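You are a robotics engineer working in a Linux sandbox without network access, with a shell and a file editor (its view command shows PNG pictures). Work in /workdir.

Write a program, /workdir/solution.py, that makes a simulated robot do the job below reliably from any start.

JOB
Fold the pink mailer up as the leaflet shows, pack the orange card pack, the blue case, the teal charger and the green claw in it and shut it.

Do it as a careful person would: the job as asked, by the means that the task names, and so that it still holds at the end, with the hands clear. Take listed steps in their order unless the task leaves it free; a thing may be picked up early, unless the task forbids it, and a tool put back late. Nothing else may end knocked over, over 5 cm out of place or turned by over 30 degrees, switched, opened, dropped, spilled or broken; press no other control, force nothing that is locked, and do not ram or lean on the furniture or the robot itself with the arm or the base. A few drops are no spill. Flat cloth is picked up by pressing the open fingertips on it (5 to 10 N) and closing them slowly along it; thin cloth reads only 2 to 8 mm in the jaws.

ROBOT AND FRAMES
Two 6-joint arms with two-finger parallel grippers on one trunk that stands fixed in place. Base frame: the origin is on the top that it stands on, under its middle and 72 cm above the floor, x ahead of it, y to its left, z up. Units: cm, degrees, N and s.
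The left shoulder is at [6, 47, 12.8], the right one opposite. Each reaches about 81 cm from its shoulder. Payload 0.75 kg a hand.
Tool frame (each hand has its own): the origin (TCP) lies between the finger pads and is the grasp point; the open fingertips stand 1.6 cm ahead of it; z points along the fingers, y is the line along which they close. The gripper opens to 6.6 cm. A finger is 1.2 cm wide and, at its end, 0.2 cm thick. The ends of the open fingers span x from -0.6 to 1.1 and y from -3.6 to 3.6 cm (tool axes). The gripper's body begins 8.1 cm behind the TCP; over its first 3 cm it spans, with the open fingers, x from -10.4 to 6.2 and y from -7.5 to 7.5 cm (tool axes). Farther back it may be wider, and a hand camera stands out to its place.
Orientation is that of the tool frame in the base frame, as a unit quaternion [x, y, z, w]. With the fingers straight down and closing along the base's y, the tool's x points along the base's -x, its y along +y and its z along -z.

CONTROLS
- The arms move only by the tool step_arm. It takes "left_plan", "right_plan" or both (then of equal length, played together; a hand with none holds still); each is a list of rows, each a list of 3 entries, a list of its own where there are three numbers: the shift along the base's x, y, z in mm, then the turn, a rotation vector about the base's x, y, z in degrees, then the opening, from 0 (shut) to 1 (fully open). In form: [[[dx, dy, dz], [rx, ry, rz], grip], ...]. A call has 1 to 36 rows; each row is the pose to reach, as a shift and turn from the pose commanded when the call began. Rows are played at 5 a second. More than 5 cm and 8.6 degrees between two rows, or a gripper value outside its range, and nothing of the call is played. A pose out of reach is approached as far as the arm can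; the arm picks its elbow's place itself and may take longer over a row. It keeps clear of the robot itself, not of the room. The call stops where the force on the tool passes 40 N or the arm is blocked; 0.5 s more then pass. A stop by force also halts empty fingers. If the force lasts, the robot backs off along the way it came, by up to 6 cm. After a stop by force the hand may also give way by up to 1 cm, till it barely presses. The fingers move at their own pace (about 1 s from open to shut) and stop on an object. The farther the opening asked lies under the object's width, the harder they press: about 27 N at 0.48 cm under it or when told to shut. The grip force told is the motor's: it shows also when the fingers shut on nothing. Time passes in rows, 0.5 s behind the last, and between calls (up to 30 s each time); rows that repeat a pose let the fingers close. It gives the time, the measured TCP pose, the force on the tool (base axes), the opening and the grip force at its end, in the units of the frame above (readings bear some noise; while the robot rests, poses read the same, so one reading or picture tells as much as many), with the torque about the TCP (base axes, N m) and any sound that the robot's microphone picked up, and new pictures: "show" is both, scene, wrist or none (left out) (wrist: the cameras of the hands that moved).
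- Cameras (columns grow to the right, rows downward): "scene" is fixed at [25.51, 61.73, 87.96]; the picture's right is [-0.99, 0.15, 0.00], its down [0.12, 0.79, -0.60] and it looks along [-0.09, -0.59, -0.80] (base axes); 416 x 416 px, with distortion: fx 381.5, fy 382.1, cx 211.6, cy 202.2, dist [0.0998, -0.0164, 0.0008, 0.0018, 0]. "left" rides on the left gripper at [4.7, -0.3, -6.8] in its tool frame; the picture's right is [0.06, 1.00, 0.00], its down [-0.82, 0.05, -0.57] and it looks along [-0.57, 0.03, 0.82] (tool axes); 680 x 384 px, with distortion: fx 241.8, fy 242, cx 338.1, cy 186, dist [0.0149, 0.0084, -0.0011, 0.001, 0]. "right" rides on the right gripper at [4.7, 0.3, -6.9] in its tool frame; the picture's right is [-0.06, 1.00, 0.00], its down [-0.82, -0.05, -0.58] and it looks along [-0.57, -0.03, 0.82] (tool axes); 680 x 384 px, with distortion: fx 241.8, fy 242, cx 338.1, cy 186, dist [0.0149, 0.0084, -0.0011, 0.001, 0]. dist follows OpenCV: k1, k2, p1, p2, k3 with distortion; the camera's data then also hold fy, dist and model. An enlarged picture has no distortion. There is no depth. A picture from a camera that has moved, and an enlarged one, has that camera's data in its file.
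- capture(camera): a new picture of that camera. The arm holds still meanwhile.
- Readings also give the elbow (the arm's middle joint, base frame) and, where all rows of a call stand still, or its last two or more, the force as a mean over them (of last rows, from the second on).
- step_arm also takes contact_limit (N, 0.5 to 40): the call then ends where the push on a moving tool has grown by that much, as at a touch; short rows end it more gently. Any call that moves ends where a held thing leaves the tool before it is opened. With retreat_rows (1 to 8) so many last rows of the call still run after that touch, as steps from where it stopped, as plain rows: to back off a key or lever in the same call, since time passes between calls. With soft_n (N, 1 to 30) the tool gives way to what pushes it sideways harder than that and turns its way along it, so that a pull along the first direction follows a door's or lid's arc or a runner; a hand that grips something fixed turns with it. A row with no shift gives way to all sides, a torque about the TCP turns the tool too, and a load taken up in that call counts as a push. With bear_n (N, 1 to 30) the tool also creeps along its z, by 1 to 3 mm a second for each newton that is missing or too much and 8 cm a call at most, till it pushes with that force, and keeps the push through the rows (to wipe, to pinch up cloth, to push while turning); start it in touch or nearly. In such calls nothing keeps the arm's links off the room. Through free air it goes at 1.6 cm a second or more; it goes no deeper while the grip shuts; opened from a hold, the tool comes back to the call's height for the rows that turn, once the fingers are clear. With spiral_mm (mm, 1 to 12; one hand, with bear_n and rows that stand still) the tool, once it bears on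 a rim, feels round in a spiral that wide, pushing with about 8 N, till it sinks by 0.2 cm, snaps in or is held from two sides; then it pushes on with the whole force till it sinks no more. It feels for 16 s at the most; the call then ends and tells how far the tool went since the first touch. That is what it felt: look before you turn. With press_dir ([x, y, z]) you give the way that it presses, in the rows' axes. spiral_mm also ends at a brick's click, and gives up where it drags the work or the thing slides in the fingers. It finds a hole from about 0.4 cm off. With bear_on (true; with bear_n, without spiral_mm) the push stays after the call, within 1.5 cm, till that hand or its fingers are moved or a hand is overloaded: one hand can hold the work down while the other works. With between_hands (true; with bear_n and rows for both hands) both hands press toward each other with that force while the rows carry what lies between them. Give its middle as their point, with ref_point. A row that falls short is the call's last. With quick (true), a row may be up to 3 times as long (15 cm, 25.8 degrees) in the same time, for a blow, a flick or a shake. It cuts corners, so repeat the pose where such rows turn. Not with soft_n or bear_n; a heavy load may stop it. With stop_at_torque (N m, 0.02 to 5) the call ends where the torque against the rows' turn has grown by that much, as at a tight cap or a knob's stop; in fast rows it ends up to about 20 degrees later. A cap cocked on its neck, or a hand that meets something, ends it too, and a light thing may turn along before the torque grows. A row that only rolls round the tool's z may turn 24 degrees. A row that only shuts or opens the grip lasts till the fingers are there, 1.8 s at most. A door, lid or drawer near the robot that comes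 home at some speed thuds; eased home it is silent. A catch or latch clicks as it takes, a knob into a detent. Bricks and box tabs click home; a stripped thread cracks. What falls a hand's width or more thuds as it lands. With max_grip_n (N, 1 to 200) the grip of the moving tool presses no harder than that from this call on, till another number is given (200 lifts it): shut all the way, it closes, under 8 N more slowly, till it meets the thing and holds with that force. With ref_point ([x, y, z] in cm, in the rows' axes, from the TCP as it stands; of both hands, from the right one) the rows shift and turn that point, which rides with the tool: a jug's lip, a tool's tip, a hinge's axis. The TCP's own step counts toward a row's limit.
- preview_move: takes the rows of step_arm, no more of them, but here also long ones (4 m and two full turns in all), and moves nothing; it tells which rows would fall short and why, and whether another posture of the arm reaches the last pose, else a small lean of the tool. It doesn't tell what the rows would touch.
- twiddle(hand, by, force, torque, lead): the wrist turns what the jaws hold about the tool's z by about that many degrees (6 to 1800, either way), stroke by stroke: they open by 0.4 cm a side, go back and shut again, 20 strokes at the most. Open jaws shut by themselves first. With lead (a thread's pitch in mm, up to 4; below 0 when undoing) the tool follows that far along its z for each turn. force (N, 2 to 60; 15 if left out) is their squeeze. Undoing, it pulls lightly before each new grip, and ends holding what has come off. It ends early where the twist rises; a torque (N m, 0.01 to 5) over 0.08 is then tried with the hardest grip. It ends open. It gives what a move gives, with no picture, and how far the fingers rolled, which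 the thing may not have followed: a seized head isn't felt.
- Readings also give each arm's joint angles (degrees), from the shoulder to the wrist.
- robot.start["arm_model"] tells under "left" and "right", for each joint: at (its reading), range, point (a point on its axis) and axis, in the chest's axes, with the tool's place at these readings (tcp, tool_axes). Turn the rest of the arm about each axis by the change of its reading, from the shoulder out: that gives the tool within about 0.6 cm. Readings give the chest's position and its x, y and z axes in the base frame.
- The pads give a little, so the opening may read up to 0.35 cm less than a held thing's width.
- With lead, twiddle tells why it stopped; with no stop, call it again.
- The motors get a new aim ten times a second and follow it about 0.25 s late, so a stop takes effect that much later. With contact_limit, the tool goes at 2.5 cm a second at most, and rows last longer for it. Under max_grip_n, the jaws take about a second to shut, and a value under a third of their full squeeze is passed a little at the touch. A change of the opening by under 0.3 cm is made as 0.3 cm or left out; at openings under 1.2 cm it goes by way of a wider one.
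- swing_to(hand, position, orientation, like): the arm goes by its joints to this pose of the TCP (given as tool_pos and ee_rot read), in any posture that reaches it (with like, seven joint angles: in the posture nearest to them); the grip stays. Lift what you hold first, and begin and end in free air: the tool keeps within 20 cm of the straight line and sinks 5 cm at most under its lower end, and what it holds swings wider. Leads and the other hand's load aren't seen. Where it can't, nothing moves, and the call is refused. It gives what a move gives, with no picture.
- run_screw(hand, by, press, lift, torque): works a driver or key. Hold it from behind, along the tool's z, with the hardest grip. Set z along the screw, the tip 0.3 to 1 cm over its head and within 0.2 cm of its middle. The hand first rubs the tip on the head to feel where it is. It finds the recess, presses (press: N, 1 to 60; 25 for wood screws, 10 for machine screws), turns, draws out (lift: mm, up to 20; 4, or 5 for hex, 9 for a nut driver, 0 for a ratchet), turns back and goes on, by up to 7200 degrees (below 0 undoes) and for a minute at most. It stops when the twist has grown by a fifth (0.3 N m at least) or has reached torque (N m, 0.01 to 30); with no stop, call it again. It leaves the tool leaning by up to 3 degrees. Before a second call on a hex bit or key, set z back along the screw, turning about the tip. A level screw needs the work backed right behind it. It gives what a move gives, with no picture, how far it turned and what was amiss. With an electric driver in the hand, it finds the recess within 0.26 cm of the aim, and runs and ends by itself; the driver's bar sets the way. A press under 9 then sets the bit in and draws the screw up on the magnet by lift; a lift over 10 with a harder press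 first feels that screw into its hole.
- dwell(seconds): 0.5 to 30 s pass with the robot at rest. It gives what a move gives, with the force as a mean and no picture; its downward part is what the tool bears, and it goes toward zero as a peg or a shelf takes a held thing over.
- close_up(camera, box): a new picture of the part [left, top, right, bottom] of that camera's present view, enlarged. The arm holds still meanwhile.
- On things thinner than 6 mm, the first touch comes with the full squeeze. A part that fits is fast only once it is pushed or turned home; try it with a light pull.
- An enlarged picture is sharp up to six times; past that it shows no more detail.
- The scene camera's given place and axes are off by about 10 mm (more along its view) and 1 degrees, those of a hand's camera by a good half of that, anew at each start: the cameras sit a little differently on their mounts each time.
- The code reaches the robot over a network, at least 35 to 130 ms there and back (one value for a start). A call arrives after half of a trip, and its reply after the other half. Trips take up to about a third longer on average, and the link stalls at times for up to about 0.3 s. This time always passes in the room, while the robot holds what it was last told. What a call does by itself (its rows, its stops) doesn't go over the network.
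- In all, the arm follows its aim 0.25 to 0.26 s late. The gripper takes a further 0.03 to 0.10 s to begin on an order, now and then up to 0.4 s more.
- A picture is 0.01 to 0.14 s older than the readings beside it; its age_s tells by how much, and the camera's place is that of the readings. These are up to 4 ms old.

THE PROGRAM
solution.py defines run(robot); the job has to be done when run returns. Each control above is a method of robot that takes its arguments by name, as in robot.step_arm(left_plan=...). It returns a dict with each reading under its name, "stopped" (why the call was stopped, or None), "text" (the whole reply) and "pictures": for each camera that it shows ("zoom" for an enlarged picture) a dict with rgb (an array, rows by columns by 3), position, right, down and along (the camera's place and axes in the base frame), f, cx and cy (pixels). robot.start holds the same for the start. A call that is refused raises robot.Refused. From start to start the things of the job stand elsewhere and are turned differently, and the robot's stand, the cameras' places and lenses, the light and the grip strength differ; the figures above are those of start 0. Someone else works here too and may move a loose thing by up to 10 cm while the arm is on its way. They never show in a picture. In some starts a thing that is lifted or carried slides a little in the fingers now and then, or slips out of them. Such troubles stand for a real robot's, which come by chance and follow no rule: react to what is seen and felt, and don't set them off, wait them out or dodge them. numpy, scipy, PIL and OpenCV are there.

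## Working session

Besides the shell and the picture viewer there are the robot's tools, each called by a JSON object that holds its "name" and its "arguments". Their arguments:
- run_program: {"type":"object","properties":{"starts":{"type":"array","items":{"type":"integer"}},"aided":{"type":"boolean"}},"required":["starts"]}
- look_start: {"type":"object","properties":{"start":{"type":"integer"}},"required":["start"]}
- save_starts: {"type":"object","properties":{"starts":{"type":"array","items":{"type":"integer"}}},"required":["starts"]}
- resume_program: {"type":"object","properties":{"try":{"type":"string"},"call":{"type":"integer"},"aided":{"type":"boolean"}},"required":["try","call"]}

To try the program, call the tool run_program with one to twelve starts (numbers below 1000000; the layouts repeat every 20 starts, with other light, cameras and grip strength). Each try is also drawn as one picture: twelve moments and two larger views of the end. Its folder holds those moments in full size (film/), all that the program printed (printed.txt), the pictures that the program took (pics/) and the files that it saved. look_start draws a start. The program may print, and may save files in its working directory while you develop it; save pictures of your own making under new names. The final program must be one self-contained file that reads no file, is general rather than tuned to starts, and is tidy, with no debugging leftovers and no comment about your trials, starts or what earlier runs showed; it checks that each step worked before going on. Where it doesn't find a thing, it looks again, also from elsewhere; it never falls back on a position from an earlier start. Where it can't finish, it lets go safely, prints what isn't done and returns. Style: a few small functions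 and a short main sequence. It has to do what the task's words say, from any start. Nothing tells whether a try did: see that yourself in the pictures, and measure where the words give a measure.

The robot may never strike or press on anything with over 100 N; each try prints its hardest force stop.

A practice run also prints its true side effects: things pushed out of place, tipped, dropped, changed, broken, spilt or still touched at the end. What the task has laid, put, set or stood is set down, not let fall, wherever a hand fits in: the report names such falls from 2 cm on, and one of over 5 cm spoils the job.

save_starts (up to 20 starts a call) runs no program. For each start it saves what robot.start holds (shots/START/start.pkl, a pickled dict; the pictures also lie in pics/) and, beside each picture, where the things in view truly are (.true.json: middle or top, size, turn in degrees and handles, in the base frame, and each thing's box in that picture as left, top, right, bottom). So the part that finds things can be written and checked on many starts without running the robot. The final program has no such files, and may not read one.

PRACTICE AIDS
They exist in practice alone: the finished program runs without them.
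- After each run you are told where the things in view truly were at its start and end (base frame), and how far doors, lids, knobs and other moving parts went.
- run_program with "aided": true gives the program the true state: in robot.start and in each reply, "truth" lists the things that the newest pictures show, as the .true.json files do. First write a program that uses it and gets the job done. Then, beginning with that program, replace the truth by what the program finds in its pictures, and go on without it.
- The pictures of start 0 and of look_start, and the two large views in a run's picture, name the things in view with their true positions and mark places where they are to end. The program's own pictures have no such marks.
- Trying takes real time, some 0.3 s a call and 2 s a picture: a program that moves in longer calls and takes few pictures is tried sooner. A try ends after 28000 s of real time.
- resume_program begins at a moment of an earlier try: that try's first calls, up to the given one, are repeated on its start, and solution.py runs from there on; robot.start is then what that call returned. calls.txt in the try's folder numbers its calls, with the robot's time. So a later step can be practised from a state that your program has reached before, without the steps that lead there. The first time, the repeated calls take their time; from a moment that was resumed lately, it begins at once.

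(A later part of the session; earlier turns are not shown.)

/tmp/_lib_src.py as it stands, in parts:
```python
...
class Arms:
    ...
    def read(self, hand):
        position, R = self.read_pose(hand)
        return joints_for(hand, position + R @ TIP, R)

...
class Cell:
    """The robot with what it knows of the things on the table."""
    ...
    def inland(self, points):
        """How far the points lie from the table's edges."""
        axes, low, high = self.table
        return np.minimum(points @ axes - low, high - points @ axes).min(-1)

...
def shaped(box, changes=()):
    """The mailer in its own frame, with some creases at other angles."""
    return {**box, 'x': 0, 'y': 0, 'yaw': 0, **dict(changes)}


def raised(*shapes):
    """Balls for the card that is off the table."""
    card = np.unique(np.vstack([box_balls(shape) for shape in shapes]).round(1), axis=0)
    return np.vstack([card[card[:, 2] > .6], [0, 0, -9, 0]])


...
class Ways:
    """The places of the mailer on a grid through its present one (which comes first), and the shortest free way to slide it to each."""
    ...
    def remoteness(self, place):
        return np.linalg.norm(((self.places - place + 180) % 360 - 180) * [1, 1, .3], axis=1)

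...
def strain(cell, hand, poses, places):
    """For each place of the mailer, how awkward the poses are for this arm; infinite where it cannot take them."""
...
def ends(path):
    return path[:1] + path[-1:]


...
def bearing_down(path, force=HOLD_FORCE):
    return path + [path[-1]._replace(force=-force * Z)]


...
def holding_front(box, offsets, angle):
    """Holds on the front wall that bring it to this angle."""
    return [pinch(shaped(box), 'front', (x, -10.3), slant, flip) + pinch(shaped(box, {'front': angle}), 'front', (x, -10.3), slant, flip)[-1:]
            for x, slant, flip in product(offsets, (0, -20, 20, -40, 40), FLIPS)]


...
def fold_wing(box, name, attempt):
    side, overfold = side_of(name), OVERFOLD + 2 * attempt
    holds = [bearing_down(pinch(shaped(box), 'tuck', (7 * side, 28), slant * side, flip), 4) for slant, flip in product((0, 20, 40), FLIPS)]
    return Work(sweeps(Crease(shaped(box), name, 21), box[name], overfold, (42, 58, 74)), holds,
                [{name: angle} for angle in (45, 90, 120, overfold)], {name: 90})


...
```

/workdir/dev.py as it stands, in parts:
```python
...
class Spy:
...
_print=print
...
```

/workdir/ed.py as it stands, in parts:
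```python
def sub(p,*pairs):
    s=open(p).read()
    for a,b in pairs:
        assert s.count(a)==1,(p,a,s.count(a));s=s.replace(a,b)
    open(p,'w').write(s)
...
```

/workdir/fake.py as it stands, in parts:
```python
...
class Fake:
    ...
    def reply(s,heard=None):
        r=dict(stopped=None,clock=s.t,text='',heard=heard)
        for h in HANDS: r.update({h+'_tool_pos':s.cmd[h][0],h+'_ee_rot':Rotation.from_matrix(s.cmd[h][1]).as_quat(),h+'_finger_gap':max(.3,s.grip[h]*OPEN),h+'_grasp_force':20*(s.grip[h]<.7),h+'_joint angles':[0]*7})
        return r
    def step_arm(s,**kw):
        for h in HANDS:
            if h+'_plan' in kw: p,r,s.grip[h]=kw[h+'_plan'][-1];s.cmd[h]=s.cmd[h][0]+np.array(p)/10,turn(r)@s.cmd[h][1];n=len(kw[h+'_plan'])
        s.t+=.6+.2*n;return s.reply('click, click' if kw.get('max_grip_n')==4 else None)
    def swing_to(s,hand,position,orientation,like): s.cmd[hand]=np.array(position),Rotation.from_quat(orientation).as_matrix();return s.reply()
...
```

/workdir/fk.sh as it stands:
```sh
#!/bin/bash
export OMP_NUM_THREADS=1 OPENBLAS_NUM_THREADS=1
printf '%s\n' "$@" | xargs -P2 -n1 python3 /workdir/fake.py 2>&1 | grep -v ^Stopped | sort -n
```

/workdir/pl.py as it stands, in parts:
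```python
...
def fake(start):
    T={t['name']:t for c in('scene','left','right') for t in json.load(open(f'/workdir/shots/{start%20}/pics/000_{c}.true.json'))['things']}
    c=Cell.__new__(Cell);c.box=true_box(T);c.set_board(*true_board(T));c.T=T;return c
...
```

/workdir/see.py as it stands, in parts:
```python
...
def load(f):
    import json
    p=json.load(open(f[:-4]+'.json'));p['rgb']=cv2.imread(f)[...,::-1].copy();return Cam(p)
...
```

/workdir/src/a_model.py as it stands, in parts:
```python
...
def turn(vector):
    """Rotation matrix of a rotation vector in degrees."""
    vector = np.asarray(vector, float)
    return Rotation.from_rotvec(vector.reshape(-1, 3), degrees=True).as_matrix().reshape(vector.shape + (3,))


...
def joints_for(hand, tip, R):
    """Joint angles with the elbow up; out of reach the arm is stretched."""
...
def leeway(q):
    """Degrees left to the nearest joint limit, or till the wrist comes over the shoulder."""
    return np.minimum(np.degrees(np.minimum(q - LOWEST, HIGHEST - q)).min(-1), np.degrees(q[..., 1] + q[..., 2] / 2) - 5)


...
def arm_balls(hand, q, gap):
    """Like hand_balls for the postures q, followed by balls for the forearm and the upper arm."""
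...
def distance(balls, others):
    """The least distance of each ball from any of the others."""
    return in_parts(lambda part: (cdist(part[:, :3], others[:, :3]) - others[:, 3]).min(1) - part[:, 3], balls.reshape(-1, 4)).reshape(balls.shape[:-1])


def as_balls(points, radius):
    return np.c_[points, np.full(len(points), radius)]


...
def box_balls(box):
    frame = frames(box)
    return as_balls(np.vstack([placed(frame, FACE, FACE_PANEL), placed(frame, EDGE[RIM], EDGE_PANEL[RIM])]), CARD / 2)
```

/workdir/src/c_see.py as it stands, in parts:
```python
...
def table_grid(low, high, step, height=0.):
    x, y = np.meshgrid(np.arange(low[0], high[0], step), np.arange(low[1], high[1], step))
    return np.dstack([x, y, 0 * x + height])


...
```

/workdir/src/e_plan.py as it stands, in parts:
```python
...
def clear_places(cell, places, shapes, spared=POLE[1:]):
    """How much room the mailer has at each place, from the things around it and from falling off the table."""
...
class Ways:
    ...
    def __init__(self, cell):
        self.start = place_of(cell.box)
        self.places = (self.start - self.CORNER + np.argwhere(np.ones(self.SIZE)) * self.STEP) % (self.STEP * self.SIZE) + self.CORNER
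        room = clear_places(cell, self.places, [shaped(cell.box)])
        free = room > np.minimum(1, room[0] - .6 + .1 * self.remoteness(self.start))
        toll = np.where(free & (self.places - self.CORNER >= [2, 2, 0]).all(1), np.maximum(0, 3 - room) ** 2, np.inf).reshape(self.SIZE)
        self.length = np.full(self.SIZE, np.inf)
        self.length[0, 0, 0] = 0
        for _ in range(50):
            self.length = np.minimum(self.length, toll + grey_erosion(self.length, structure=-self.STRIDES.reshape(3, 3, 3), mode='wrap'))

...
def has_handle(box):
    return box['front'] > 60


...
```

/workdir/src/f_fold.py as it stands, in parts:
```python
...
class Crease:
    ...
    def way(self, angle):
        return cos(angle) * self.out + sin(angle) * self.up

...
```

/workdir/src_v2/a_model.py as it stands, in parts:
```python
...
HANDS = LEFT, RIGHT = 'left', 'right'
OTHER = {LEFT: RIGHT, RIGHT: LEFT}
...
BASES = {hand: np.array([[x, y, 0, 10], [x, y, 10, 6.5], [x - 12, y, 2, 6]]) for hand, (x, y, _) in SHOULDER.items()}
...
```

```bash
cd /workdir; cat src/g_pack.py; cat dev.py; cat e0.py; cat blind.py
```

```text
# ---------------------------------------------------------------- the things

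# Size, how much its edges are rounded off, hue and its tolerance, how high above its foot the fingertips take it, and
# its x in the mailer. Fingers cannot go down close to a wall, so to make room for the next thing they go down
# between the things at one x and push them apart, ending at another x and this wide.
Thing = namedtuple('Thing', 'size chamfer hue tolerance grip x spread')
THINGS = {'orange card pack': Thing((8.5, 5.2, 2), 0, 25, 15, .45, -4.1, None),
          'blue case': Thing((10.5, 3.9, 2), .4, 222, 20, .45, 4.7, (.65, .65, OPEN)),
          'teal charger': Thing((4, 3.4, 2.2), .25, 176, 20, .55, -.4, (3, 2.35, 3.3)),
          'green claw': Thing((8, 3.7, 3.5), .9, 125, 28, 2, 2.35, None)}
BOARD, PACKED_Y = .6, .3
PACKING_TOOLS = [pointing(bearing, tilt) for bearing in (-90, 90) for tilt in (0, 8, -8, 16, -16)]


def coloured(view, name):
    hue, saturation, value = view.hsv
    return (abs(hue - THINGS[name].hue) < THINGS[name].tolerance) & (saturation > .36) & (value > 24)


def spot_board(views):
    """The place of the dark board that the things lie on, or None."""
    def shape(points):
        beyond = np.maximum(abs(points[..., 0]) - 16, abs(points[..., 1]) - 8)
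        return np.select([beyond < -2, beyond < 0, beyond < 1.5], [.3, 1, -1.3])

    grid, maps = table_grid((-15, -60), (70, 60), .5, BOARD), []
    for view in views:
        pixels, value = view.pixels(grid), view.hsv[2]
        white = np.percentile(sample(value, pixels)[view.shows(pixels)], 85) if view.shows(pixels).any() else 1
        thing = np.any([coloured(view, name) for name in THINGS], 0)
        score = np.select([thing, view.is_pink | (value > .62 * white), value > .22 * white], [2, -1, 1])
        maps.append(sample(score, pixels))
    place, worth = best_match(np.sum(maps, 0) / (np.count_nonzero(maps, 0) + .3), grid, shape, 20, range(0, 180, 2))
    return place if worth > .5 else None


def spot_thing(cell, views, name):
    """The rough place of a thing on the table, or None."""
    grid = table_grid((-10, -60), (70, 60), .5, 2)
    votes = sum(cv2.blur(sample(coloured(view, name), view.pixels(grid)), (7, 7)) for view in views)
    votes = (votes - cv2.blur(votes, (31, 31))) * (cell.inland(grid) > 1)
    best = (votes / (1 + np.linalg.norm(grid - cell.board * [1, 1, 0], axis=-1) / 40)).argmax()
    return grid.reshape(-1, 3)[best] if votes.flat[best] > .4 else None


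def fit_thing(view, name, near, placing, guesses):
    """The numbers x for which a block of the thing's size, with the axes and middle placing(x), fills the thing's outline; or None.
    Part of the thing may be hidden, so the block may reach beyond the outline in some directions."""
    def errors(x):
        R, middle = placing(x)
        beyond = ((view.pixels(corners @ R.T + middle) @ directions).max(0) - extent) / scale
        return np.where(beyond > 0, .3 * np.tanh(beyond / .3), beyond)

    size, chamfer = THINGS[name][:2]
    corners = np.array([corner * (size - chamfer * cut) for corner in product((-.5, .5), repeat=3) for cut in 2 - 2 * np.eye(3)])
    directions = np.array([cos(np.arange(0, 360, 10)), sin(np.arange(0, 360, 10))])
    scale = view.scale(near)
    pixels = np.argwhere(cv2.morphologyEx(np.uint8(coloured(view, name)), cv2.MORPH_OPEN, np.ones((3, 3))))[:, ::-1]
    pixels = pixels[np.linalg.norm(pixels - view.pixels(near), axis=1) < (size[0] + 1) * scale]
    if len(pixels) < .3 * size[0] * size[1] * scale ** 2:
        return None
    chroma = (view.hsv[1] * view.hsv[2])[pixels[:, 1], pixels[:, 0]]
    extent = (pixels[chroma > .3 * np.percentile(chroma, 70)] @ directions).max(0)       # without its glow on what is near
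    best = min((least_squares(errors, guess, loss='soft_l1', f_scale=.2, x_scale=[1, 1, 15]) for guess in guesses), key=lambda fit: fit.cost)
    return best.x if best.fun.min() > -1 and (abs(best.fun) < .22).mean() > .4 else None


def ground(cell, place):
    """The height of what a thing at this place lies on."""
    def within(middle, half):
        return (abs(((place - middle) @ turn(middle[2] * Z))[:2]) < half).all()

    return BOARD if within(cell.board, (16, 8)) else CARD if within(place_of(cell.box), (OUTER_X, WALL_Y)) else 0


def see_thing(cell, view, name):
    """The place (x, y, yaw) of a thing that lies in view, or None."""
    def placing(place):
        return turn(place[2] * Z), [*place[:2], ground(cell, near) + THINGS[name].size[2] / 2]

    near = spot_thing(cell, [view], name)
    return None if near is None else fit_thing(view, name, near, placing, [[*near[:2], yaw] for yaw in range(10, 180, 30)])


def lies_inside(cell, view, name):
    grid = table_grid((-9.5, -6), (9.6, 6.1), .25, 2) @ turn(cell.box['yaw'] * Z).T + place_of(cell.box) * [1, 1, 0]
    return sample(coloured(view, name), view.pixels(grid)).sum() * .25 ** 2 > 4


def find_thing(cell, name):
    """Look for a thing around the board and the mailer, from several sides. Gives its place (None in the mailer) and the view."""
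    for attempt, share in product(range(3), (0, 1, .5)):
        target = (cell.board + share * (place_of(cell.box) - cell.board)) * [1, 1, 0]
        hand = min(HANDS, key=lambda hand: np.linalg.norm(target - SHOULDER[hand]))
        cell.park(OTHER[hand])
        watch(cell, hand, target, attempt=attempt + len(cell.setbacks))
        view = cell.picture(hand)
        if lies_inside(cell, view, name):
            return None, view
        if (found := see_thing(cell, view, name)) is not None:
            return found, view
    raise Failed(f'the {name} is nowhere to be seen')


def setting_down(name, R, shift=0 * Z):
    """The poses over and at a thing's place in the mailer, if it hangs shifted from its proper place in the fingers."""
    thing = THINGS[name]
    return [Pose([thing.x, PACKED_Y, CARD + thing.grip + height] - shift, R, thing.size[1] - 1.5) for height in (10, 3, 0)]


def lower(arms, hand, pose):
    """Feel the way down to a pose. Gives the height above it at which something is in the way, or 0."""
    for height in 3.6, 2.7, 1.8, .9, 0:
        arms.follow(hand, [pose._replace(tip=pose.tip + height * Z, step=.7 if height > 3 else .3)])
        if (reached := arms.pose(hand).tip[2] - pose.tip[2]) > height + .55:
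            return reached
    return 0


def making_room(start, end, width):
    def stroke(arms, hand, path):
        arms.follow(hand, [path[-1]._replace(gap=0)] if lower(arms, hand, path[0]) > 1 else path[1:])

    return Work([[Pose(np.array([x, PACKED_Y, z]), R, gap, step=.1 if z < 1 else STEADY)
                  for x, z, gap in [(start, 10, 0), (start, .9, 0), *[(end, .9, width)] * 4, (end, 1.9, width - 1.5), (end, 10, width - 1.5)]]
                 for R in PACKING_TOOLS], stroke=stroke)


def shift_in_hand(cell, hand, name):
    """How far a thing that is held over the mailer has slid in the fingers, in the mailer's axes."""
    def placing(x):
        return R @ turn(x[2] * X) @ turn(90 * Z), middle + R @ [0, *x[:2]]

    R, middle = turn(cell.box['yaw'] * Z), cell.arms.pose(hand).tip + (THINGS[name].size[2] / 2 - THINGS[name].grip) * Z
    found = fit_thing(cell.picture(hand), name, middle, placing, [[.1, .1, tilt] for tilt in (-30, 5, 30)])
    return 0 * Z if found is None else np.array([0, np.clip(found[0], -2, 2), np.clip(found[1] + .3, -1.5, 0)])


def picking_up(cell, hand, name, place, R):
    """The easier of two paths that pick a thing up so that it can be set down with the tool axes R, and its strain."""
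    (_, width, height), grip = THINGS[name].size, THINGS[name].grip + .6 * (1 + R[2, 2])
    tip, wide, held = (ground(cell, place) + grip) * Z, min(OPEN, width + 2.2), width - 1.5
    path = [Pose(tip - 9 * R[:, 2], R, OPEN), Pose(tip + (height + .7 - grip) * R[:, 2] / R[2, 2], R, wide), Pose(tip, R, wide, step=CREEP)]
    path += [Pose(tip, R, wide)] + [Pose(tip, R, held)] * 4
    places = place + [[0, 0, 90], [0, 0, -90]]
    costs = strain(cell, hand, path, places)
    path = [at_place(places[costs.argmin()], pose) for pose in path]
    away = .9 * unit((path[-1].tip - SHOULDER[hand]) * [1, 1, 0]) * (distance(swept(path), BASES[hand]).min() < 9)
    return path + [Pose(path[-1].tip + away + up * Z, path[-1].R, held, step=step) for up, step in ((.6, .3), (3, SLOW), (7, STEADY))], costs.min()


def pick_up(cell, hand, name, place, R):
    """Come down on the thing in two stages, with a look at each in case it has been moved; then take it."""
    cell.park(OTHER[hand])
    stage = 0
    for _ in range(9):
        path, cost = picking_up(cell, hand, name, place, R)
        if cost == np.inf:
            break
        if stage == 2:
            cell.arms.follow(hand, path[1:])
            if is_loaded(cell, hand):
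                return path
            break
        if stage:
            cell.arms.follow(hand, path[:2])
        else:
            cell.travel(hand, path[0])
        if (seen := see_thing(cell, cell.picture(hand), name)) is None:
            break
        if np.linalg.norm((seen - place)[:2]) > (2, .8)[stage] or abs(sin(seen[2] - place[2])) > .3:
            cell.arms.follow(hand, path[:1])
            place, stage = seen, 0
        else:
            place, stage = (seen, place)[stage], stage + 1
    raise Failed(f'the {name} could not be picked up')


def is_loaded(cell, hand):
    return cell.arms.pose(hand).gap > 1.5 and cell.arms.reading[hand + '_grasp_force'] > 3


def put_down(cell, hand, path):
    """Set down what the hand holds by going backward along a path that would pick it up."""
    now = cell.arms.aimed(hand)
    cell.arms.follow(hand, [Pose(now.tip + max(0, 10 - now.tip[2]) * Z, now.R, now.gap, step=SLOW)])
    cell.travel(hand, path[-1], load=True)
    cell.arms.follow(hand, [pose._replace(step=.3) for pose in path[:2:-1]] + path[3:4] * 3 + path[1::-1])


def bring_nearer(cell, name, place, view):
    """With a leaning hand, take a thing that an upright one cannot reach to a free part of the board."""
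    def cost(hand, tilt, where):
        path, effort = picking_up(cell, hand, name, where, pointing(90, tilt))
        return effort + abs(tilt) / 100 + 3 * (distance(swept(path), card).min() < 1)

    card = box_balls(cell.box)
    others = [spot for other in THINGS if other != name and (spot := spot_thing(cell, [view], other)) is not None]
    goals = [cell.board + turn(cell.board[2] * Z) @ [x, 0, yaw] for x in range(-12, 13, 3) for yaw in (60, 90, 120)]
    options = [(cost(hand, tilt, place) + cost(hand, tilt, goal) + min(cost(next_hand, 0, goal) for next_hand in HANDS), hand, tilt, goal)
               for goal in goals if all(np.linalg.norm((goal - spot)[:2]) > 8 for spot in others)
               for hand, tilt in product(HANDS, range(-40, 57, 8)) if cost(hand, tilt, place) < np.inf]
    total, hand, tilt, goal = min(options, key=lambda option: option[0], default=[np.inf] * 4)
    if total == np.inf:
        raise Failed(f'the {name} is out of reach')
    pick_up(cell, hand, name, place, pointing(90, tilt))
    put_down(cell, hand, picking_up(cell, hand, name, goal, pointing(90, tilt))[0])


def packing_work(cell, name, place):
    """The work of setting the thing down for the hand that has it easier, or None if it is hard for both."""
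    best = 1.7 + len(cell.setbacks), None
    for hand in HANDS:
        picks = [(*picking_up(cell, hand, name, place, R), R) for R in PACKING_TOOLS]
        costs = [effort + 3 * (1 + R[2, 2]) for _, effort, R in picks]
        if min(costs) < best[0]:
            picks = [pick for pick, cost in zip(picks, costs) if cost < min(costs) + .4]
            work = Work([setting_down(name, R) for *_, R in picks], hands=[hand], spared=np.vstack([swept(path)[2] for path, *_ in picks]))
            best = min(best, (min(costs) + difficulty(cell, work) / 3, work), key=lambda option: option[0])
    return best[1]


def carry(cell, name, place, work):
    """Take a thing to its place in the mailer. It may come to lie on another, as long as the lid will still shut."""
    plan, (_, width, height) = arrange(cell, work), THINGS[name].size
    hand, R = plan.worker, plan.path[0].R
    picked = pick_up(cell, hand, name, place, R)
    try:
        cell.travel(hand, on_box(cell, plan.path)[0], load=True)
        glance(cell)
        shift = shift_in_hand(cell, hand, name)
        for x in THINGS[name].x, 0, 4, -4:
            over, _, down = on_box(cell, setting_down(name, R, shift + (THINGS[name].x - x) * X))
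            cell.arms.follow(hand, [over])
            if (above := lower(cell.arms, hand, down)) + height < 5.9:
                break
            cell.arms.follow(hand, [over])
        else:
            raise Failed(f'the {name} does not go down in the mailer')
    except Failed:
        if is_loaded(cell, hand):
            put_down(cell, hand, picked)
        raise
    cell.arms.follow(hand, [Pose(down.tip + (above + up) * Z, down.R, gap, step=SLOW)
                            for up, gap in [(0, down.gap), *[(0, width + .8)] * 4, (height + .8, width + .8)]] + [over._replace(gap=width + .8)])
    return hand


def pack(cell, name):
    place, view = find_thing(cell, name)
    if place is not None and packing_work(cell, name, place) is None:
        bring_nearer(cell, name, place, view)
        place, view = find_thing(cell, name)
    if place is not None and (work := packing_work(cell, name, place)):
        view = cell.picture(carry(cell, name, place, work))
    if lies_inside(cell, view, name):
        cell.packed.append(name)
    look(cell)


# ======== development harness (not in the final program)
import pickle, base64, sys, time, traceback
np.set_printoptions(precision=2, suppress=True, linewidth=200)
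class Spy:
    def __init__(s, robot, n=0):
        s.r=robot; s.start=robot.start; s.Refused=robot.Refused; s.log=[]; s.n=n; s.tag=''; s.cell=None; s.marks={}
        s.truth={t['name']:t for t in robot.start.get('truth',[])}
        s.log.append(s.strip('start',robot.start))
    def strip(s,name,r):
        e={k:v for k,v in r.items() if k!='pictures'}
        e.update(call=name,n=s.n,tag=s.tag,pictures={c:{k:v for k,v in p.items() if k!='rgb'} for c,p in (r.get('pictures') or {}).items()})
        if s.cell:
            e['aim']={h:tuple(s.cell.arms.aim[h]) for h in HANDS}; e['offset']=dict(s.cell.arms.offset); e['box']=dict(s.cell.box or {}); e['mounts']=dict(s.cell.mounts)
        return e
    def __getattr__(s,name):
        def call(**kw):
            r=getattr(s.r,name)(**kw); s.n+=1
            for t in r.get('truth',[]): s.truth[t['name']]=t
            s.log.append(s.strip(name,r)); return r
        return call
TRUE={'front':'front wall','back':'back wall','lid':'lid','tuck':'tuck flap'}
for _n,_s in(('+','right'),('-','left')):
    TRUE.update({'outer'+_n:_s+' outer wall','top'+_n:_s+' wall top','inner'+_n:_s+' inner wall','front ear'+_n:_s+' front ear','back ear'+_n:_s+' back ear','wing'+_n:_s+' lid wing'})
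def true_box(truth,box=None):
    m=truth['pink mailer']; b=dict(box or flat_box(0,0,0),x=m['centre'][0],y=m['centre'][1],yaw=m['yaw'])
    if box: b['yaw']+=180*round((box['yaw']-b['yaw'])/180)
    b.update({k:truth['pink mailer '+v]['now'] for k,v in TRUE.items() if 'pink mailer '+v in truth}); return b
def tag(cell,t): cell.robot.tag=t
def note(cell,*a): cell.robot.notes.append(' '.join(map(str,(cell.robot.n,*a))))
def mark(cell):
    a={k:v for k,v in vars(cell.arms).items() if k not in('robot','reading')}; a['aim']={h:tuple(v) for h,v in a['aim'].items()}
    a['reading']={k:v for k,v in cell.arms.reading.items() if k not in('pictures','truth','text')}
    c={k:v for k,v in vars(cell).items() if k not in('robot','arms','scene','furniture')}
    cell.robot.marks[str(cell.robot.n)]=pickle.dumps(dict(n=cell.robot.n,arms=a,cell=c,scene=cell.robot.scene_meta,truth=cell.robot.truth))
_job,_init=run,Cell.__init__
def _resumed_init(cell,spy):
    st=spy.state
    if st:
        cell.arms=Arms.__new__(Arms); vars(cell.arms).update(clicks=0,last_moved=LEFT); vars(cell).update(unsure=[],locked=[],packed=[])
        vars(cell).update(st['cell'],setbacks=[]); vars(cell.arms).update(st['arms'])
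        cell.arms.aim={h:Posture(*v) for h,v in cell.arms.aim.items()}; cell.robot=cell.arms.robot=spy; spy.scene_meta=st['scene']
        cell.scene=View(dict(st['scene'],rgb=np.zeros((416,416,3))),'scene',cell.arms); spy.truth={**st['truth'],**spy.truth}
        cell.set_board(*(cell.board if hasattr(cell,'board') else true_board(spy.truth)))
    else:
        spy.scene_meta=spy.log[0]['pictures']['scene']; _init(cell,spy)
    spy.cell=cell
Cell.__init__=_resumed_init
def run(robot):
    st=pickle.loads(base64.b64decode(STATE)) if STATE else None
    spy=Spy(robot,st['n'] if st else 0);spy.state=st;spy.notes=[];spy.op='';globals()['SPY']=spy
    try: _job(spy)
    except Enough: pass
    except Exception as e:
        print(' < '.join(f'{f.name}:{f.lineno}' for f in traceback.extract_tb(e.__traceback__)[::-1][:5]),repr(e)[:300])
    finally:
        pickle.dump(spy.log,open('log.pkl','wb')); pickle.dump(spy.marks,open('marks.pkl','wb')); open('notes.txt','w').write('\n'.join(spy.notes)+'\n')
class Enough(Exception): pass
_print=print
def print(*a,**k):
    if 'SPY' in globals() and not globals().get('LOUD'):
        SPY.notes.append(' '.join(map(str,(SPY.n,'!!',*a))))
        if not str(a[0]).startswith('Stopped') and ' < ' not in str(a[0]): return
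    _print(*a,**k)
def true_board(truth):
    b=truth['small work board'];d=np.array(truth['teal charger']['centre'])-truth['orange card pack']['centre'];yaw=b['yaw']-90
    return b['centre'][0],b['centre'][1],yaw+(180 if d@turn(yaw*Z)[:,0]<0 else 0)
def short(n): return ''.join(w[0] for w in n.split())+(n[-1] if n[-1] in '+-' else n[1:2])
def items(cell):
    T=cell.robot.truth;b=true_box(T,cell.box);R=turn(b['yaw']*Z)
    return ' | '.join(n[0]+' %.1f %.1f %.1f %d t%d'%(*((np.array(T[n]['centre'])-[b['x'],b['y'],0])@R),(T[n]['yaw']-b['yaw'])%180,T[n]['tilt']) for n in THINGS if n in T)
def wrap(f):
    old=globals()[f.__name__]
    return lambda *a,**k:f(old,*a,**k)
def compare(cell,what):
    spy=cell.robot;b=cell.box;old=vars(spy).get('old',{});spy.old=dict(b)
    if 'pink mailer' not in spy.truth: return note(cell,what,place_of(b).round(1),*[f'{short(k)}{b[k]:.0f}' for k in TRUE if abs(b[k]-old.get(k,0))>4])
    fresh={t['name'] for e in spy.log[-3:] for t in e.get('truth',[])};t=true_box(spy.truth,b)
    note(cell,what,'%.0f %.0f %.0f'%tuple(place_of(b)),'e %.1f %.1f %.0f'%tuple(place_of(b)-place_of(t)),
         *[f'{short(k)}{b[k]:.0f}'+(f'({t[k]:.0f})' if 'pink mailer '+v in fresh else '(?)') for k,v in TRUE.items() if abs(b[k]-old.get(k,0))>4 or ('pink mailer '+v in fresh and abs(b[k]-t[k])>4)])
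@wrap
def survey(old,cell):
    if cell.box: return
    old(cell);compare(cell,'survey');mark(cell)
    if 'small work board' in cell.robot.truth: note(cell,'board',cell.board,np.array(true_board(cell.robot.truth)))
@wrap
def look(old,cell):
    tag(cell,'')
    try: old(cell)
    finally: compare(cell,'  look')
    mark(cell)
@wrap
def glance(old,cell):
    b=cell.box
    try: old(cell)
    finally:
        if cell.box is not b: compare(cell,'  GLANCE')
@wrap
def see_to(old,cell,step,is_done,act,**k):
    if globals().get('UNTIL') and UNTIL in step: raise Enough
    if is_done(): return
    note(cell,'==',step,'t%.0f'%cell.arms.reading['clock']);op=cell.robot.op;cell.robot.op=short(step.split(' the ')[-1])
    old(cell,step,is_done,act,**k);mark(cell);cell.robot.op=op
    if step.startswith(('pack','mak')) and 'pink mailer' in cell.robot.truth: note(cell,'  ',items(cell))
@wrap
def lock_side(old,cell,side):
    if 'outer'+SIDE[side] not in cell.locked: old(cell,side);mark(cell)
@wrap
def slide(old,cell,way):
    note(cell,'  slide','%.0f %.0f %.0f'%tuple(way[-1]));op=cell.robot.op;cell.robot.op='slide'
    try: old(cell,way)
    finally: cell.robot.op=op
@wrap
def arrange(old,cell,work):
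    p=old(cell,work)
    note(cell,'  plan %.2f'%p.cost,p.worker[0],'p',[i for i,q in enumerate(work.paths) if q is p.path],'h',[i for i,q in enumerate(work.holds) if q is p.hold]);return p
@wrap
def best_drag(old,cell,goal):
    way,holds=old(cell,goal);note(cell,'  way',len(way),'%.1f'%clear_places(cell,way,[shaped(cell.box)])[1:].min(),*[h[0] for h in holds]);return way,holds
@wrap
def put_down(old,cell,hand,path):
    note(cell,'  put',hand[0],'%.0f %.0f tilt%.0f'%(*path[3].tip[:2],np.degrees(np.arccos(-path[3].R[2,2]))));old(cell,hand,path)
    if globals().get('FAKE'): FAKE(cell,path)
_travel,_move=Cell.travel,Arms.move
def _tagged(cell,hand,*a,**k):
    tag(cell,'');_travel(cell,hand,*a,**k);tag(cell,cell.robot.op+' '+hand[0])
def _fine(arms,paths,**k):
    n=globals().get('EVERY',{}).get(arms.robot.tag[:-2],999) if len(paths)==1 else 999
    for i in range(0,len([*paths.values()][0]),n): _move(arms,{h:p[i:i+n] for h,p in paths.items()},**k)
Cell.travel,Arms.move=_tagged,_fine

# replaces the seeing by the truth of my own simulators
def _survey(cell):
    cell.box=true_box(cell.robot.truth);cell.set_board(*true_board(cell.robot.truth));cell.park(RIGHT,LEFT);compare(cell,'survey')
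    if globals().get('BOX'):
        cell.locked=[n+SIDE[s] for s in SIDE if is_rolled(cell.box,s) and not BOX.get('unlocked') for n in('outer','top','inner','front ear','back ear')];cell.packed=list(THINGS)*bool(BOX.get('packed'))
survey=_survey
Cell.picture=Cell.close_up=lambda s,c:None
def see_mailer(views,box,*a): return true_box(SPY.truth,box) if SIM else box
def support(*a): return 500
def see_thing(cell,view,name): t=cell.robot.truth[name];return np.array([*t['centre'][:2],t['yaw']+90*(name[0]=='t')])
def lies_inside(cell,view,name): return not SIM or ground(cell,see_thing(cell,view,name))==CARD
def shift_in_hand(*a): return 0*Z
def spot_thing(cell,views,name): return None if name in cell.packed else np.array(cell.robot.truth[name]['centre'])
```

```bash
cd /workdir; cat ed.py; cat build.py; cat lib.py | head -40; cat st.py; cat no.py; cat sh.py; cat cl.sh
```

```text
def sub(p,*pairs):
    s=open(p).read()
    for a,b in pairs:
        assert s.count(a)==1,(p,a,s.count(a));s=s.replace(a,b)
    open(p,'w').write(s)
def redef(p,name,new):
    """replace a top-level def (or class) by new text"""
    import re
    s=open(p).read();m=re.search(r'^(def|class) '+name+r'\b.*?(?=^\S|\Z)',s,re.S|re.M)
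    old=m.group(0).rstrip('\n');assert s.count(old)==1
    open(p,'w').write(s.replace(old+'\n\n\n','') if not new else s.replace(old,new.strip('\n')))
"""python3 build.py [exp.py [run.start mark]]  -> solution.py (no args: final program)"""
import sys,glob,pickle,base64
src=''.join(open(f).read() for f in sorted(glob.glob('/workdir/src/*.py')))
def rundir(a):
    if a=='-': return sorted(glob.glob('/workdir/runs/*'))[-1]
    n,*s=a.split('.');return sorted(glob.glob(f'/workdir/runs/{int(n):03d}_*'+(f'start{s[0]}' if s else '')))[0]
if __name__=='__main__':
    if len(sys.argv)>1:
        st=''
        if len(sys.argv)>2:
            d=rundir(sys.argv[2]);b=pickle.load(open(d+'/marks.pkl','rb'))[sys.argv[3]];st=base64.b64encode(b).decode();print(d,'call',pickle.loads(b)['n'])
        src+=open('dev.py').read()+f'\nSTATE={st!r}\n'+open(sys.argv[1]).read()
    open('solution.py','w').write(src);compile(src,'solution.py','exec')
"""offline access to the program's functions and to runs"""
import build,glob,json
_src=build.src+open('/workdir/dev.py').read();open('/tmp/_lib_src.py','w').write(_src)
exec(compile(_src,'/tmp/_lib_src.py','exec'))
from build import rundir
def loadlog(a): return pickle.load(open(rundir(a)+'/log.pkl','rb'))
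def loadviews(a,only=None):
    d=rundir(a);arms=Arms.__new__(Arms);out=[]
    L=loadlog(a);files=sorted(f for f in glob.glob(d+'/pics/*.png') if '/000_' not in f);k=len(files)-sum(len(e['pictures']) for e in L[1:]);truth={}
    for e in L:
        if 'left_tool_pos' in e: arms.reading=e
        for t in e.get('truth',[]): truth[t['name']]=t
        if e['call']=='start': continue
        for c,p in e['pictures'].items():
            f=files[k];k+=1;assert f.endswith(c+'.png'),(f,c)
            if only is not None and e['n'] not in only: continue
            v=View(dict(p,rgb=cv2.imread(f)[...,::-1]),'scene' if c=='zoom' else c,arms);v.e=e;v.file=f;v.truth=dict(truth);v.reading=arms.reading
            v.place=v.true_place(e['mounts'][v.camera],e['offset'].get(v.camera));out.append(v)
    return out
def overlay(v,box,scale=1,gain=1):
    im=np.clip(v.rgb[...,::-1]*gain,0,255).astype('u1');im=cv2.resize(im,None,fx=scale,fy=scale,interpolation=cv2.INTER_AREA if scale<1 else cv2.INTER_CUBIC)
    if box:
        for p in edges_in(v,frames(box),v.place)[2]: im[int((p[1]+.5)*scale),int((p[0]+.5)*scale)]=(0,255,0)
    return im
def tile(ims,cols,out='/workdir/v/a.png'):
    h=max(i.shape[0] for i in ims);rows=[np.hstack([np.pad(i,((0,h-i.shape[0]),(0,2),(0,0))) for i in ims[k:k+cols]]) for k in range(0,len(ims),cols)]
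    w=max(r.shape[1] for r in rows);cv2.imwrite(out,np.vstack([np.pad(r,((0,2),(0,w-r.shape[1]),(0,0))) for r in rows]))
"""st.py RUN.START...: stops and out-of-reach texts"""
exec(open('lib.py').read())
for r in sys.argv[1:]:
    k=0
    for e in loadlog(r):
        if 'out of reach' in e.get('text','') or e.get('stopped'):
            k+=1
            if k>2 and not e.get('stopped'): continue
            t=[l for l in e['text'].split('\n') if 'out of reach' in l or 'stopped' in l][0]
            print(r,e['n'],t[:260 if 'reach' in t else 100])
            if 'reach' in t:
              for h in HANDS: print('    ',h[0],np.degrees(e['aim'][h][0]-e['offset'][h]).round(),e[h+'_joint angles'],e[h+'_tool_pos'])
"""nt.py RUN.START [from [to]]: notes in short"""
import sys,re,build
lo,hi=(list(map(int,sys.argv[2:]))+[99999])[:2] if len(sys.argv)>2 else (0,99999)
o='';last={};e0=None
for l in open(build.rundir(sys.argv[1])+'/notes.txt' if sys.argv[1]!='s' else 'sim/notes.txt'):
    n,k,*w=l.split();t=''
    if k=='==': t='\n'+n+' '+' '.join(w[:-1]).split(' the ')[-1].upper()+':'
    elif k in('look','survey','GLANCE'):
        t=f' {k[0].upper()}{n}'+('' if last.get('p')and max(abs(int(a)-int(b)) for a,b in zip(last['p'],w[:3]))<2 else '(%s)'%','.join(w[:3]));last['p']=w[:3]
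        if w[3:4]==['e']:
            e=list(map(float,w[4:7]));w=w[:3]+w[7:]
            if e0 is None or max(abs(e[0]-e0[0]),abs(e[1]-e0[1]),abs(e[2])/6)>.35: t+=' E%.1f,%.1f,%.0f'%tuple(e)
            e0=e0 or e
        for a in w[3:]:
            m=re.match(r'([a-z]+[+-]|fr|ba|li|tu)(-?\d+)(?:\((.*)\))?$',a) if a[:2] not in('fr','ba','li','tu') else re.match(r'(..)(-?\d+)(?:\((.*)\))?$',a)
            v=int(m[2]);tr=int(m[3]) if m[3] not in('?',None) else None;old=last.get(m[1],(0,0))
            if abs(v-old[0])>6 or (tr is not None and abs(tr-old[1])>6):
                t+=f' {m[1]}={v}'+('?' if tr is None else f'({tr})' if abs(tr-v)>4 else '');last[m[1]]=v,v if tr is None else tr
    elif k=='plan': t=f' P{w[0]}{w[1]}{w[3][1:-1]},{w[5][1:-1]}'
    elif k=='slide': t=' S(%s)'%','.join(w);last['p']=w
    elif k=='way': t=''.join(w[2:])+(f'#{w[0]}' if w[0]!='13' else '')+(f'~{w[1]}' if float(w[1])<1 else '')
    elif k=='!!': t=f' <{n} '+' '.join(w).split(': ',1)[-1][:44]+'>'
    elif k=='o': t=' {'+'|'.join(p.strip() for p in ' '.join([k]+w).split('|') if abs(float(p.split()[1]))<11 and abs(float(p.split()[2]))<7)+'}'
    elif k!='board': t=' '+' '.join([k]+w)
    if lo<=int(n)<=hi: o+=t
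print(sys.argv[1],o)
"""python3 sh.py run what [from [to]]: l,r hands (true tip in box frame), t truth"""
exec(open('/workdir/lib.py').read())
def f(v,n=1): return ' '.join(f'%.{n}f'%x for x in v)
what=sys.argv[2];lo=int(sys.argv[3]) if len(sys.argv)>3 else 0;hi=int(sys.argv[4]) if len(sys.argv)>4 else 9999;truth={}
for e in (loadlog(sys.argv[1]) if sys.argv[1]!='s' else pickle.load(open('/workdir/sim/log.pkl','rb'))):
    now={t['name']:t for t in e.get('truth',[])};truth.update(now)
    if 'left_tool_pos' not in e or 'aim' not in e or not lo<=e['n']<=hi or (not e['tag'] and not e['stopped'] and 'a' not in what): continue
    b=true_box(truth,e['box']) if 'pink mailer' in truth and 'e' not in what else e['box'];Rb=turn(b['yaw']*Z);c=np.array([b['x'],b['y'],0]);o=''
    A=Arms.__new__(Arms);A.reading=e;A.offset=e['offset']
    for h in HANDS:
        if h[0] in what:
            p=A.pose(h);a=tip_of(h,e['aim'][h][0])[0]
            o+=f"|{h[0]} {f((p.tip-c)@Rb,2 if '2' in what else 1)} e {f((p.tip-a)@Rb,2 if '2' in what else 1)} F {f(np.array(e[h+'_wrist_force'])@Rb,0)} g{p.gap:.1f}"
    if 't' in what:
        o+=' '+' '.join(f"{short(k)}{b[k]:.0f}" for k,v in TRUE.items() if 'pink mailer '+v in now and abs(b[k])>1.5)+f" M{f([b['x'],b['y']])} {b['yaw']:.0f}"+(f" tilt{truth['pink mailer']['tilt']}" if truth['pink mailer']['tilt'] else '')
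    snd=[l for l in e.get('text','').split('\n') if 'click' in l or 'sound' in l or 'thud' in l]
    print(e['n'],e['tag'],(e['stopped'] or '')[:70],o,*snd)
#!/bin/bash
sed 's/ fe+[89][0-9]//; s/ be+[89][0-9]//; s/ fe-[89][0-9]//; s/ be-[89][0-9]//; s/ [oti][+-]\(89\|90\|91\)//g; s/ fr\(8[6-9]\|9[01]\)//' | cut -c1-${1:-220}
```

```bash
cd /workdir; python3 - <<'E'
from ed import *
sub('fake.py',("h+'_joint angles':[0]*7}","h+'_joint angles':[0]*7,h+'_wrist_force':[0,0,0]}"),("kw.get('max_grip_n')==4","kw.get('max_grip_n')==8"))
E
python3 build.py e0.py; time ./fk.sh 1 19
```

```text
1 (22 -15 46) fr:r0.2 fr:r0.3 be+:l0.2 be+:[22 -21 66]l0.0 be-:[22 -21 16]r0.1 be-:r0.0 ba:[14 -11 -114]r0.3 fe-:[12 -11 -130]l0.1 fe+:[28 -15 -243]<neither hand can slide>[32 -13 -233]<neither hand can slide>[28 -15 -253]<neither hand can slide>[32 -13 -233]<neither hand can slide>[30 -15 -253]<neither hand can slide>[32 -13 -233]<neither hand can slide><fold the mailer, pack > | 206 calls 499 s, cpu 27
19 (13 -28 59) fr:[17 -20 139][17 -20 139][15 -17 132][13 -18 127][15 -17 130]l0.1 fr:[13 -19 110]l0.2 be+:[23 -25 50]l0.0 be+:[19 -9 150]r0.1 be-:[19 -11 150]r0.2 be-:[23 -13 150]r0.0 ba:<no place on the table ><no place on the table ><no place on the table >[39 -3 230]r0.9 fe+:r0.3 fe-:[21 -13 130]r0.0 laso: i-:[11 -25 260]l0.5[25 -17 220]l0.5 laso: i+:[13 -11 200]r0.5[21 -9 320]<neither hand can slide>[21 -9 320]<neither hand can slide>[21 -9 320]<neither hand can slide>[21 -7 320]<neither hand can slide>[21 -7 320]<neither hand can slide>[21 -7 320]<neither hand can slide><fold the mailer, pack > | 386 calls 1061 s, cpu 64
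real	1m4.031s
user	1m31.442s
sys	0m0.866s
```

```bash
cd /workdir; cat > dbg.py <<'E'
exec(open('/workdir/fake.py').read().split("if __name__")[0])
def restore(st,n):
    marks=pickle.load(open(f'/workdir/sim/f{st}/marks.pkl','rb'));k=max((int(k) for k in marks if int(k)<=n));s=pickle.loads(marks[str(k)])
    spy=Spy(Fake(st),s['n']);spy.state=s;spy.notes=[];spy.op='';globals()['SPY']=spy
    return Cell(spy)
def why(cell,way):
    holds=[bearing_down(hold, 5) for hold in holding_front(cell.box, (-3, 3), cell.box['front'] + 3)]
    _print(way[:6].round(1))
    for hand in HANDS:
        R = turn(way[:, 2:] * Z)
        tips = np.array([R @ hold[-1].tip for hold in holds]) + way * [1, 1, 0]
        q = joints_for(hand, tips, np.array([R @ hold[-1].R for hold in holds]))
        balls = arm_balls(hand, q, 0)
        local = np.concatenate([(balls[..., :3] - way[:, None] * [1, 1, 0]) @ R, balls[..., 3:]], -1)[:, :, 8:]
        a=leeway(q)[:,:3].min(1);b=distance(balls, cell.furniture).min(-1)[:,:3].min(1);c=distance(local, raised(shaped(cell.box))).min(-1)[:,:3].min(1)
        _print(hand,tips[0,0],'\n',a.round(),'\n',b.round(1),'\n',c.round(1))
E
grep -n "neither" sim/f1/notes.txt sim/f19/notes.txt | head -20; python3 - <<'E'
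exec(open('/workdir/dbg.py').read())
for st,goal in((1,(28,-15,-243)),(19,(21,-9,320))):
    n=[int(l.split()[0]) for l in open(f'/workdir/sim/f{st}/notes.txt') if 'neither' in l][0]
    cell=restore(st,n);w=Ways(cell);why(cell,w.to(w.remoteness(np.array(goal)).argmin()))
E
```

```text
sim/f1/notes.txt:40:156 !! folding the front ear+: neither hand can slide the mailer
sim/f1/notes.txt:43:164 !! folding the front ear+: neither hand can slide the mailer
sim/f1/notes.txt:46:171 !! folding the front ear+: neither hand can slide the mailer
sim/f1/notes.txt:49:177 !! folding the front ear+: neither hand can slide the mailer
sim/f1/notes.txt:52:185 !! folding the front ear+: neither hand can slide the mailer
sim/f1/notes.txt:55:191 !! folding the front ear+: neither hand can slide the mailer
sim/f19/notes.txt:91:335 !! locking a side: neither hand can slide the mailer
sim/f19/notes.txt:94:343 !! locking a side: neither hand can slide the mailer
sim/f19/notes.txt:97:350 !! locking a side: neither hand can slide the mailer
sim/f19/notes.txt:100:357 !! locking a side: neither hand can slide the mailer
sim/f19/notes.txt:103:364 !! locking a side: neither hand can slide the mailer
sim/f19/notes.txt:106:370 !! locking a side: neither hand can slide the mailer
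[[  11.6  -11.3 -122.9]
 [  11.8  -11.3 -132.9]
 [  12.4  -11.3 -142.9]
 [  13.8  -11.4 -152.9]
 [  15.7  -11.9 -162.3]
 [  17.6  -12.7 -169.9]]
left [ 7.79 -5.26  3.79] 
 [ 26.  26.  34.  34. -12.  -6.  28.  28. -26. -26.  -2.   2.  28.  29. -26. -26.  28.  28. -26. -26.] 
 [-4.9 -5.  -3.7 -3.5 -4.3 -4.4 -1.6 -1.3 -7.9 -7.7 -4.4 -4.4 -4.4 -4.4 -6.3 -6.  -5.1 -5.1 -8.3 -8.3] 
 [ 4.7  4.7  2.7  4.7  3.2  2.7  0.6  2.9 -1.4 -0.3  4.8  4.7  2.7  3.2  2.7  2.2 -0.2 -1.  -0.8  0.8]
right [ 7.79 -5.26  3.79] 
 [19. 46. 12. 35. 28. 28. 12. 12. 17. 17. 23. 43. 14. 43. 27. 27. 11. 22. 17. 18.] 
 [-4.9 -5.  -3.7 -3.5 -4.3 -4.4 -1.6 -1.3 -4.5 -4.5 -4.4 -4.4 -4.4 -4.4 -3.  -3.2 -5.1 -5.1 -0.9 -1.1] 
 [ 4.7  4.7  2.7  4.7  3.2  2.7  0.6  2.9 -1.2 -0.2  4.8  4.7  2.7  3.2  4.   2.7 -0.2 -1.   0.9  0.2]
[[ 12.8 -11.3 199.8]
 [ 11.6 -12.6 209.8]
 [ 11.  -13.2 219.8]
 [ 10.9 -13.3 229.8]
 [ 10.9 -13.3 239.8]
 [ 11.  -13.3 249.8]]
left [13.45 -4.13  3.79] 
 [ 21.  23.  29.  29.  -7.  -3.  26.  26. -26. -26.  -1.   2.  25.  26. -26. -26.  27.  26. -26. -26.] 
 [-3.  -2.8 -0.7 -0.4 -4.2 -4.   1.8  1.5 -8.3 -8.1 -4.2 -4.1 -3.7 -3.6 -6.6 -6.4 -2.8 -2.7 -7.2 -7.4] 
 [ 4.4  4.4  2.7  4.4  3.2  2.7  0.3  2.8 -1.1 -0.2  4.4  4.4  2.7  3.2  3.5  2.4 -0.2 -1.3  1.5  0.6]
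right [13.45 -4.13  3.79] 
 [35. 45. 24. 37. 33. 33. 21. 21. 30. 30. 41. 43. 27. 43. 32. 33. 21. 29. 25. 25.] 
 [-3.  -2.8 -0.7 -0.4 -3.6 -3.7  1.8  1.5 -4.4 -4.4 -4.2 -4.1 -3.7 -3.6 -5.3 -5.1 -2.8 -2.7 -5.7 -5.8] 
 [ 2.6  2.6  1.5  1.3  2.1  2.2 -1.3 -1.4 -1.  -0.2  2.7  2.7  2.1  2.   3.6  2.7 -0.6 -1.3  2.6  0.6]
```

```bash
cd /workdir; python3 - <<'E'
from ed import *
sub('src/e_plan.py',("""        room = clear_places(cell, self.places, [shaped(cell.box)])
""","""        room = clear_places(cell, self.places, [shaped(cell.box)])
        if has_handle(cell.box):        # the hand on the front wall has to pass the pole, too
            room = np.minimum(room, distance(as_balls(self.places * [1, 1, 0] - turn(self.places[:, 2:] * Z) @ Y * 11, 1.5), ROUND_POLE))
"""))
E
python3 build.py e0.py; time ./fk.sh 1 19
```

```text
1 (22 -15 46) fr:r0.2 fr:r0.3 be+:l0.2 be+:[22 -21 66]l0.0 be-:[22 -21 16]r0.1 be-:r0.0 ba:[16 -13 -114]r0.2 fe-:l0.5 fe+:[28 -15 -244]l0.0 laso: i-:[16 -21 -124]l0.0[30 -9 -244]r0.4 laso: i+:[20 -17 -284]l0.0[14 -9 -294]l0.2 ocpr: bcl: mra:r0.0 tce: mra:r0.0 gcr: w+:[26 -9 -294]l0.3 w-:[20 7 -234]r0.3 tu:[32 -13 -314]r0.2 li:r0.0 | 390 calls 1172 s, cpu 69
19 (13 -28 59) fr:[17 -20 139][17 -20 139][15 -17 132][13 -18 127][15 -17 130]l0.1 fr:[13 -19 110]l0.2 be+:[23 -25 50]l0.0 be+:[19 -9 150]r0.1 be-:[19 -11 150]r0.2 be-:[23 -13 150]r0.0 ba:<no place on the table ><no place on the table ><no place on the table >[39 -3 230]r0.9 fe+:r0.3 fe-:[21 -13 130]r0.0 laso: i-:[11 -25 260]l0.5[25 -17 220]l0.5 laso: i+:[13 -11 190]r0.5[21 -9 320][23 -9 327]r1.5r0.6[23 -17 357]r0.2r0.6[19 -15 477]l0.5 ocpr: bcl: mra:r0.0 tce: mra:r0.0 gcr: w+:[19 -15 427]l0.8 w-:<no place on the table ><no place on the table ><no place on the table ><no place on the table ><no place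 on the table ><no place on the table ><shut the mailer.> | 604 calls 1725 s, cpu 111
real	1m51.506s
user	2m54.102s
sys	0m1.174s
```

```bash
cd /workdir; cat >> dbg.py <<'E'
def map_of(cell,extra=(),out='/workdir/v/a.png'):
    im=np.full((500,700,3),255,'u1');P=lambda p:(int(350-p[1]*5),int(370-p[0]*5))
    g=table_grid((-26,-70),(74,70),.4)
    for p in g[abs(cell.inland(g))<.2]: cv2.circle(im,P(p),0,(0,0,0))
    for b in np.vstack([cell.furniture[cell.furniture[:,2]<9],*BASES.values()]): cv2.circle(im,P(b),int(b[3]*5),(120,120,120),1)
    for bx,c in zip([cell.box,*extra],[(200,0,200),(0,160,0),(200,0,0),(0,0,200)]):
        for b in box_balls(bx): cv2.circle(im,P(b),1+int(b[2]>1),c,-1)
    cv2.imwrite(out,im)
E
python3 - <<'E'
exec(open('/workdir/dbg.py').read())
n=[int(l.split()[0]) for l in open(f'/workdir/sim/f19/notes.txt') if 'wing-: no place' in l][0]
cell=restore(19,n);work=fold_wing(cell.box,'wing-',0);map_of(cell)
shapes = [shaped(cell.box)] + [shaped(cell.box, work.held | stage) for stage in [{}, *work.stages]]
w=Ways(cell);room=clear_places(cell,w.places,shapes);L=w.length.ravel()
_print(cell.box,(L<np.inf).sum(),(room>2).sum(),((room>2)&(L<np.inf)).sum())
u=np.flatnonzero((room>2)&(w.places[:,0]>7))
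for h in HANDS:
    c=np.min([strain(cell,h,p,w.places[u]) for p in work.paths],0)+np.min([strain(cell,OTHER[h],ends(p),w.places[u]) for p in work.holds],0)
    o=np.argsort(c)[:6];_print(h,(c<np.inf).sum(),np.c_[w.places[u[o]],c[o],L[u[o]],room[u[o]]])
E
```

```text
{'front': 89, 'back': 91, 'lid': 0.0, 'tuck': 0.0, 'outer+': 90, 'top+': 90, 'inner+': 90, 'front ear+': 90, 'back ear+': 90, 'wing+': 90, 'outer-': 90, 'top-': 90, 'inner-': 90, 'front ear-': 90, 'back ear-': 90, 'wing-': 0.0, 'x': np.float64(18.84106358921639), 'y': np.float64(-15.29518817513761), 'yaw': np.float64(426.76439151302816)} 3378 2793 2554
left 240 [[  16.84  -21.3   -93.24    0.03   50.33    4.4 ]
 [  16.84   -7.3   -33.24    0.04   34.64    2.47]
 [  14.84  -21.3   -93.24    0.04   50.85    5.52]
 [  18.84   -7.3   -33.24    0.04   33.84    3.12]
 [  10.84  -19.3  -103.24    0.04   54.46    5.03]
 [   8.84  -19.3  -103.24    0.04   55.06    3.75]]
right 47 [[ 10.84  -9.3   36.76   0.28  14.52   2.61]
 [ 12.84  -9.3   36.76   0.38  12.68   2.44]
 [ 12.84  -7.3   46.76   0.43  13.94   2.07]
 [ 10.84  -9.3   46.76   0.59  13.08   2.98]
 [  8.84 -11.3   36.76   0.61  15.85   3.1 ]
 [ 12.84  -9.3   46.76   0.64  11.07   3.52]]
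```

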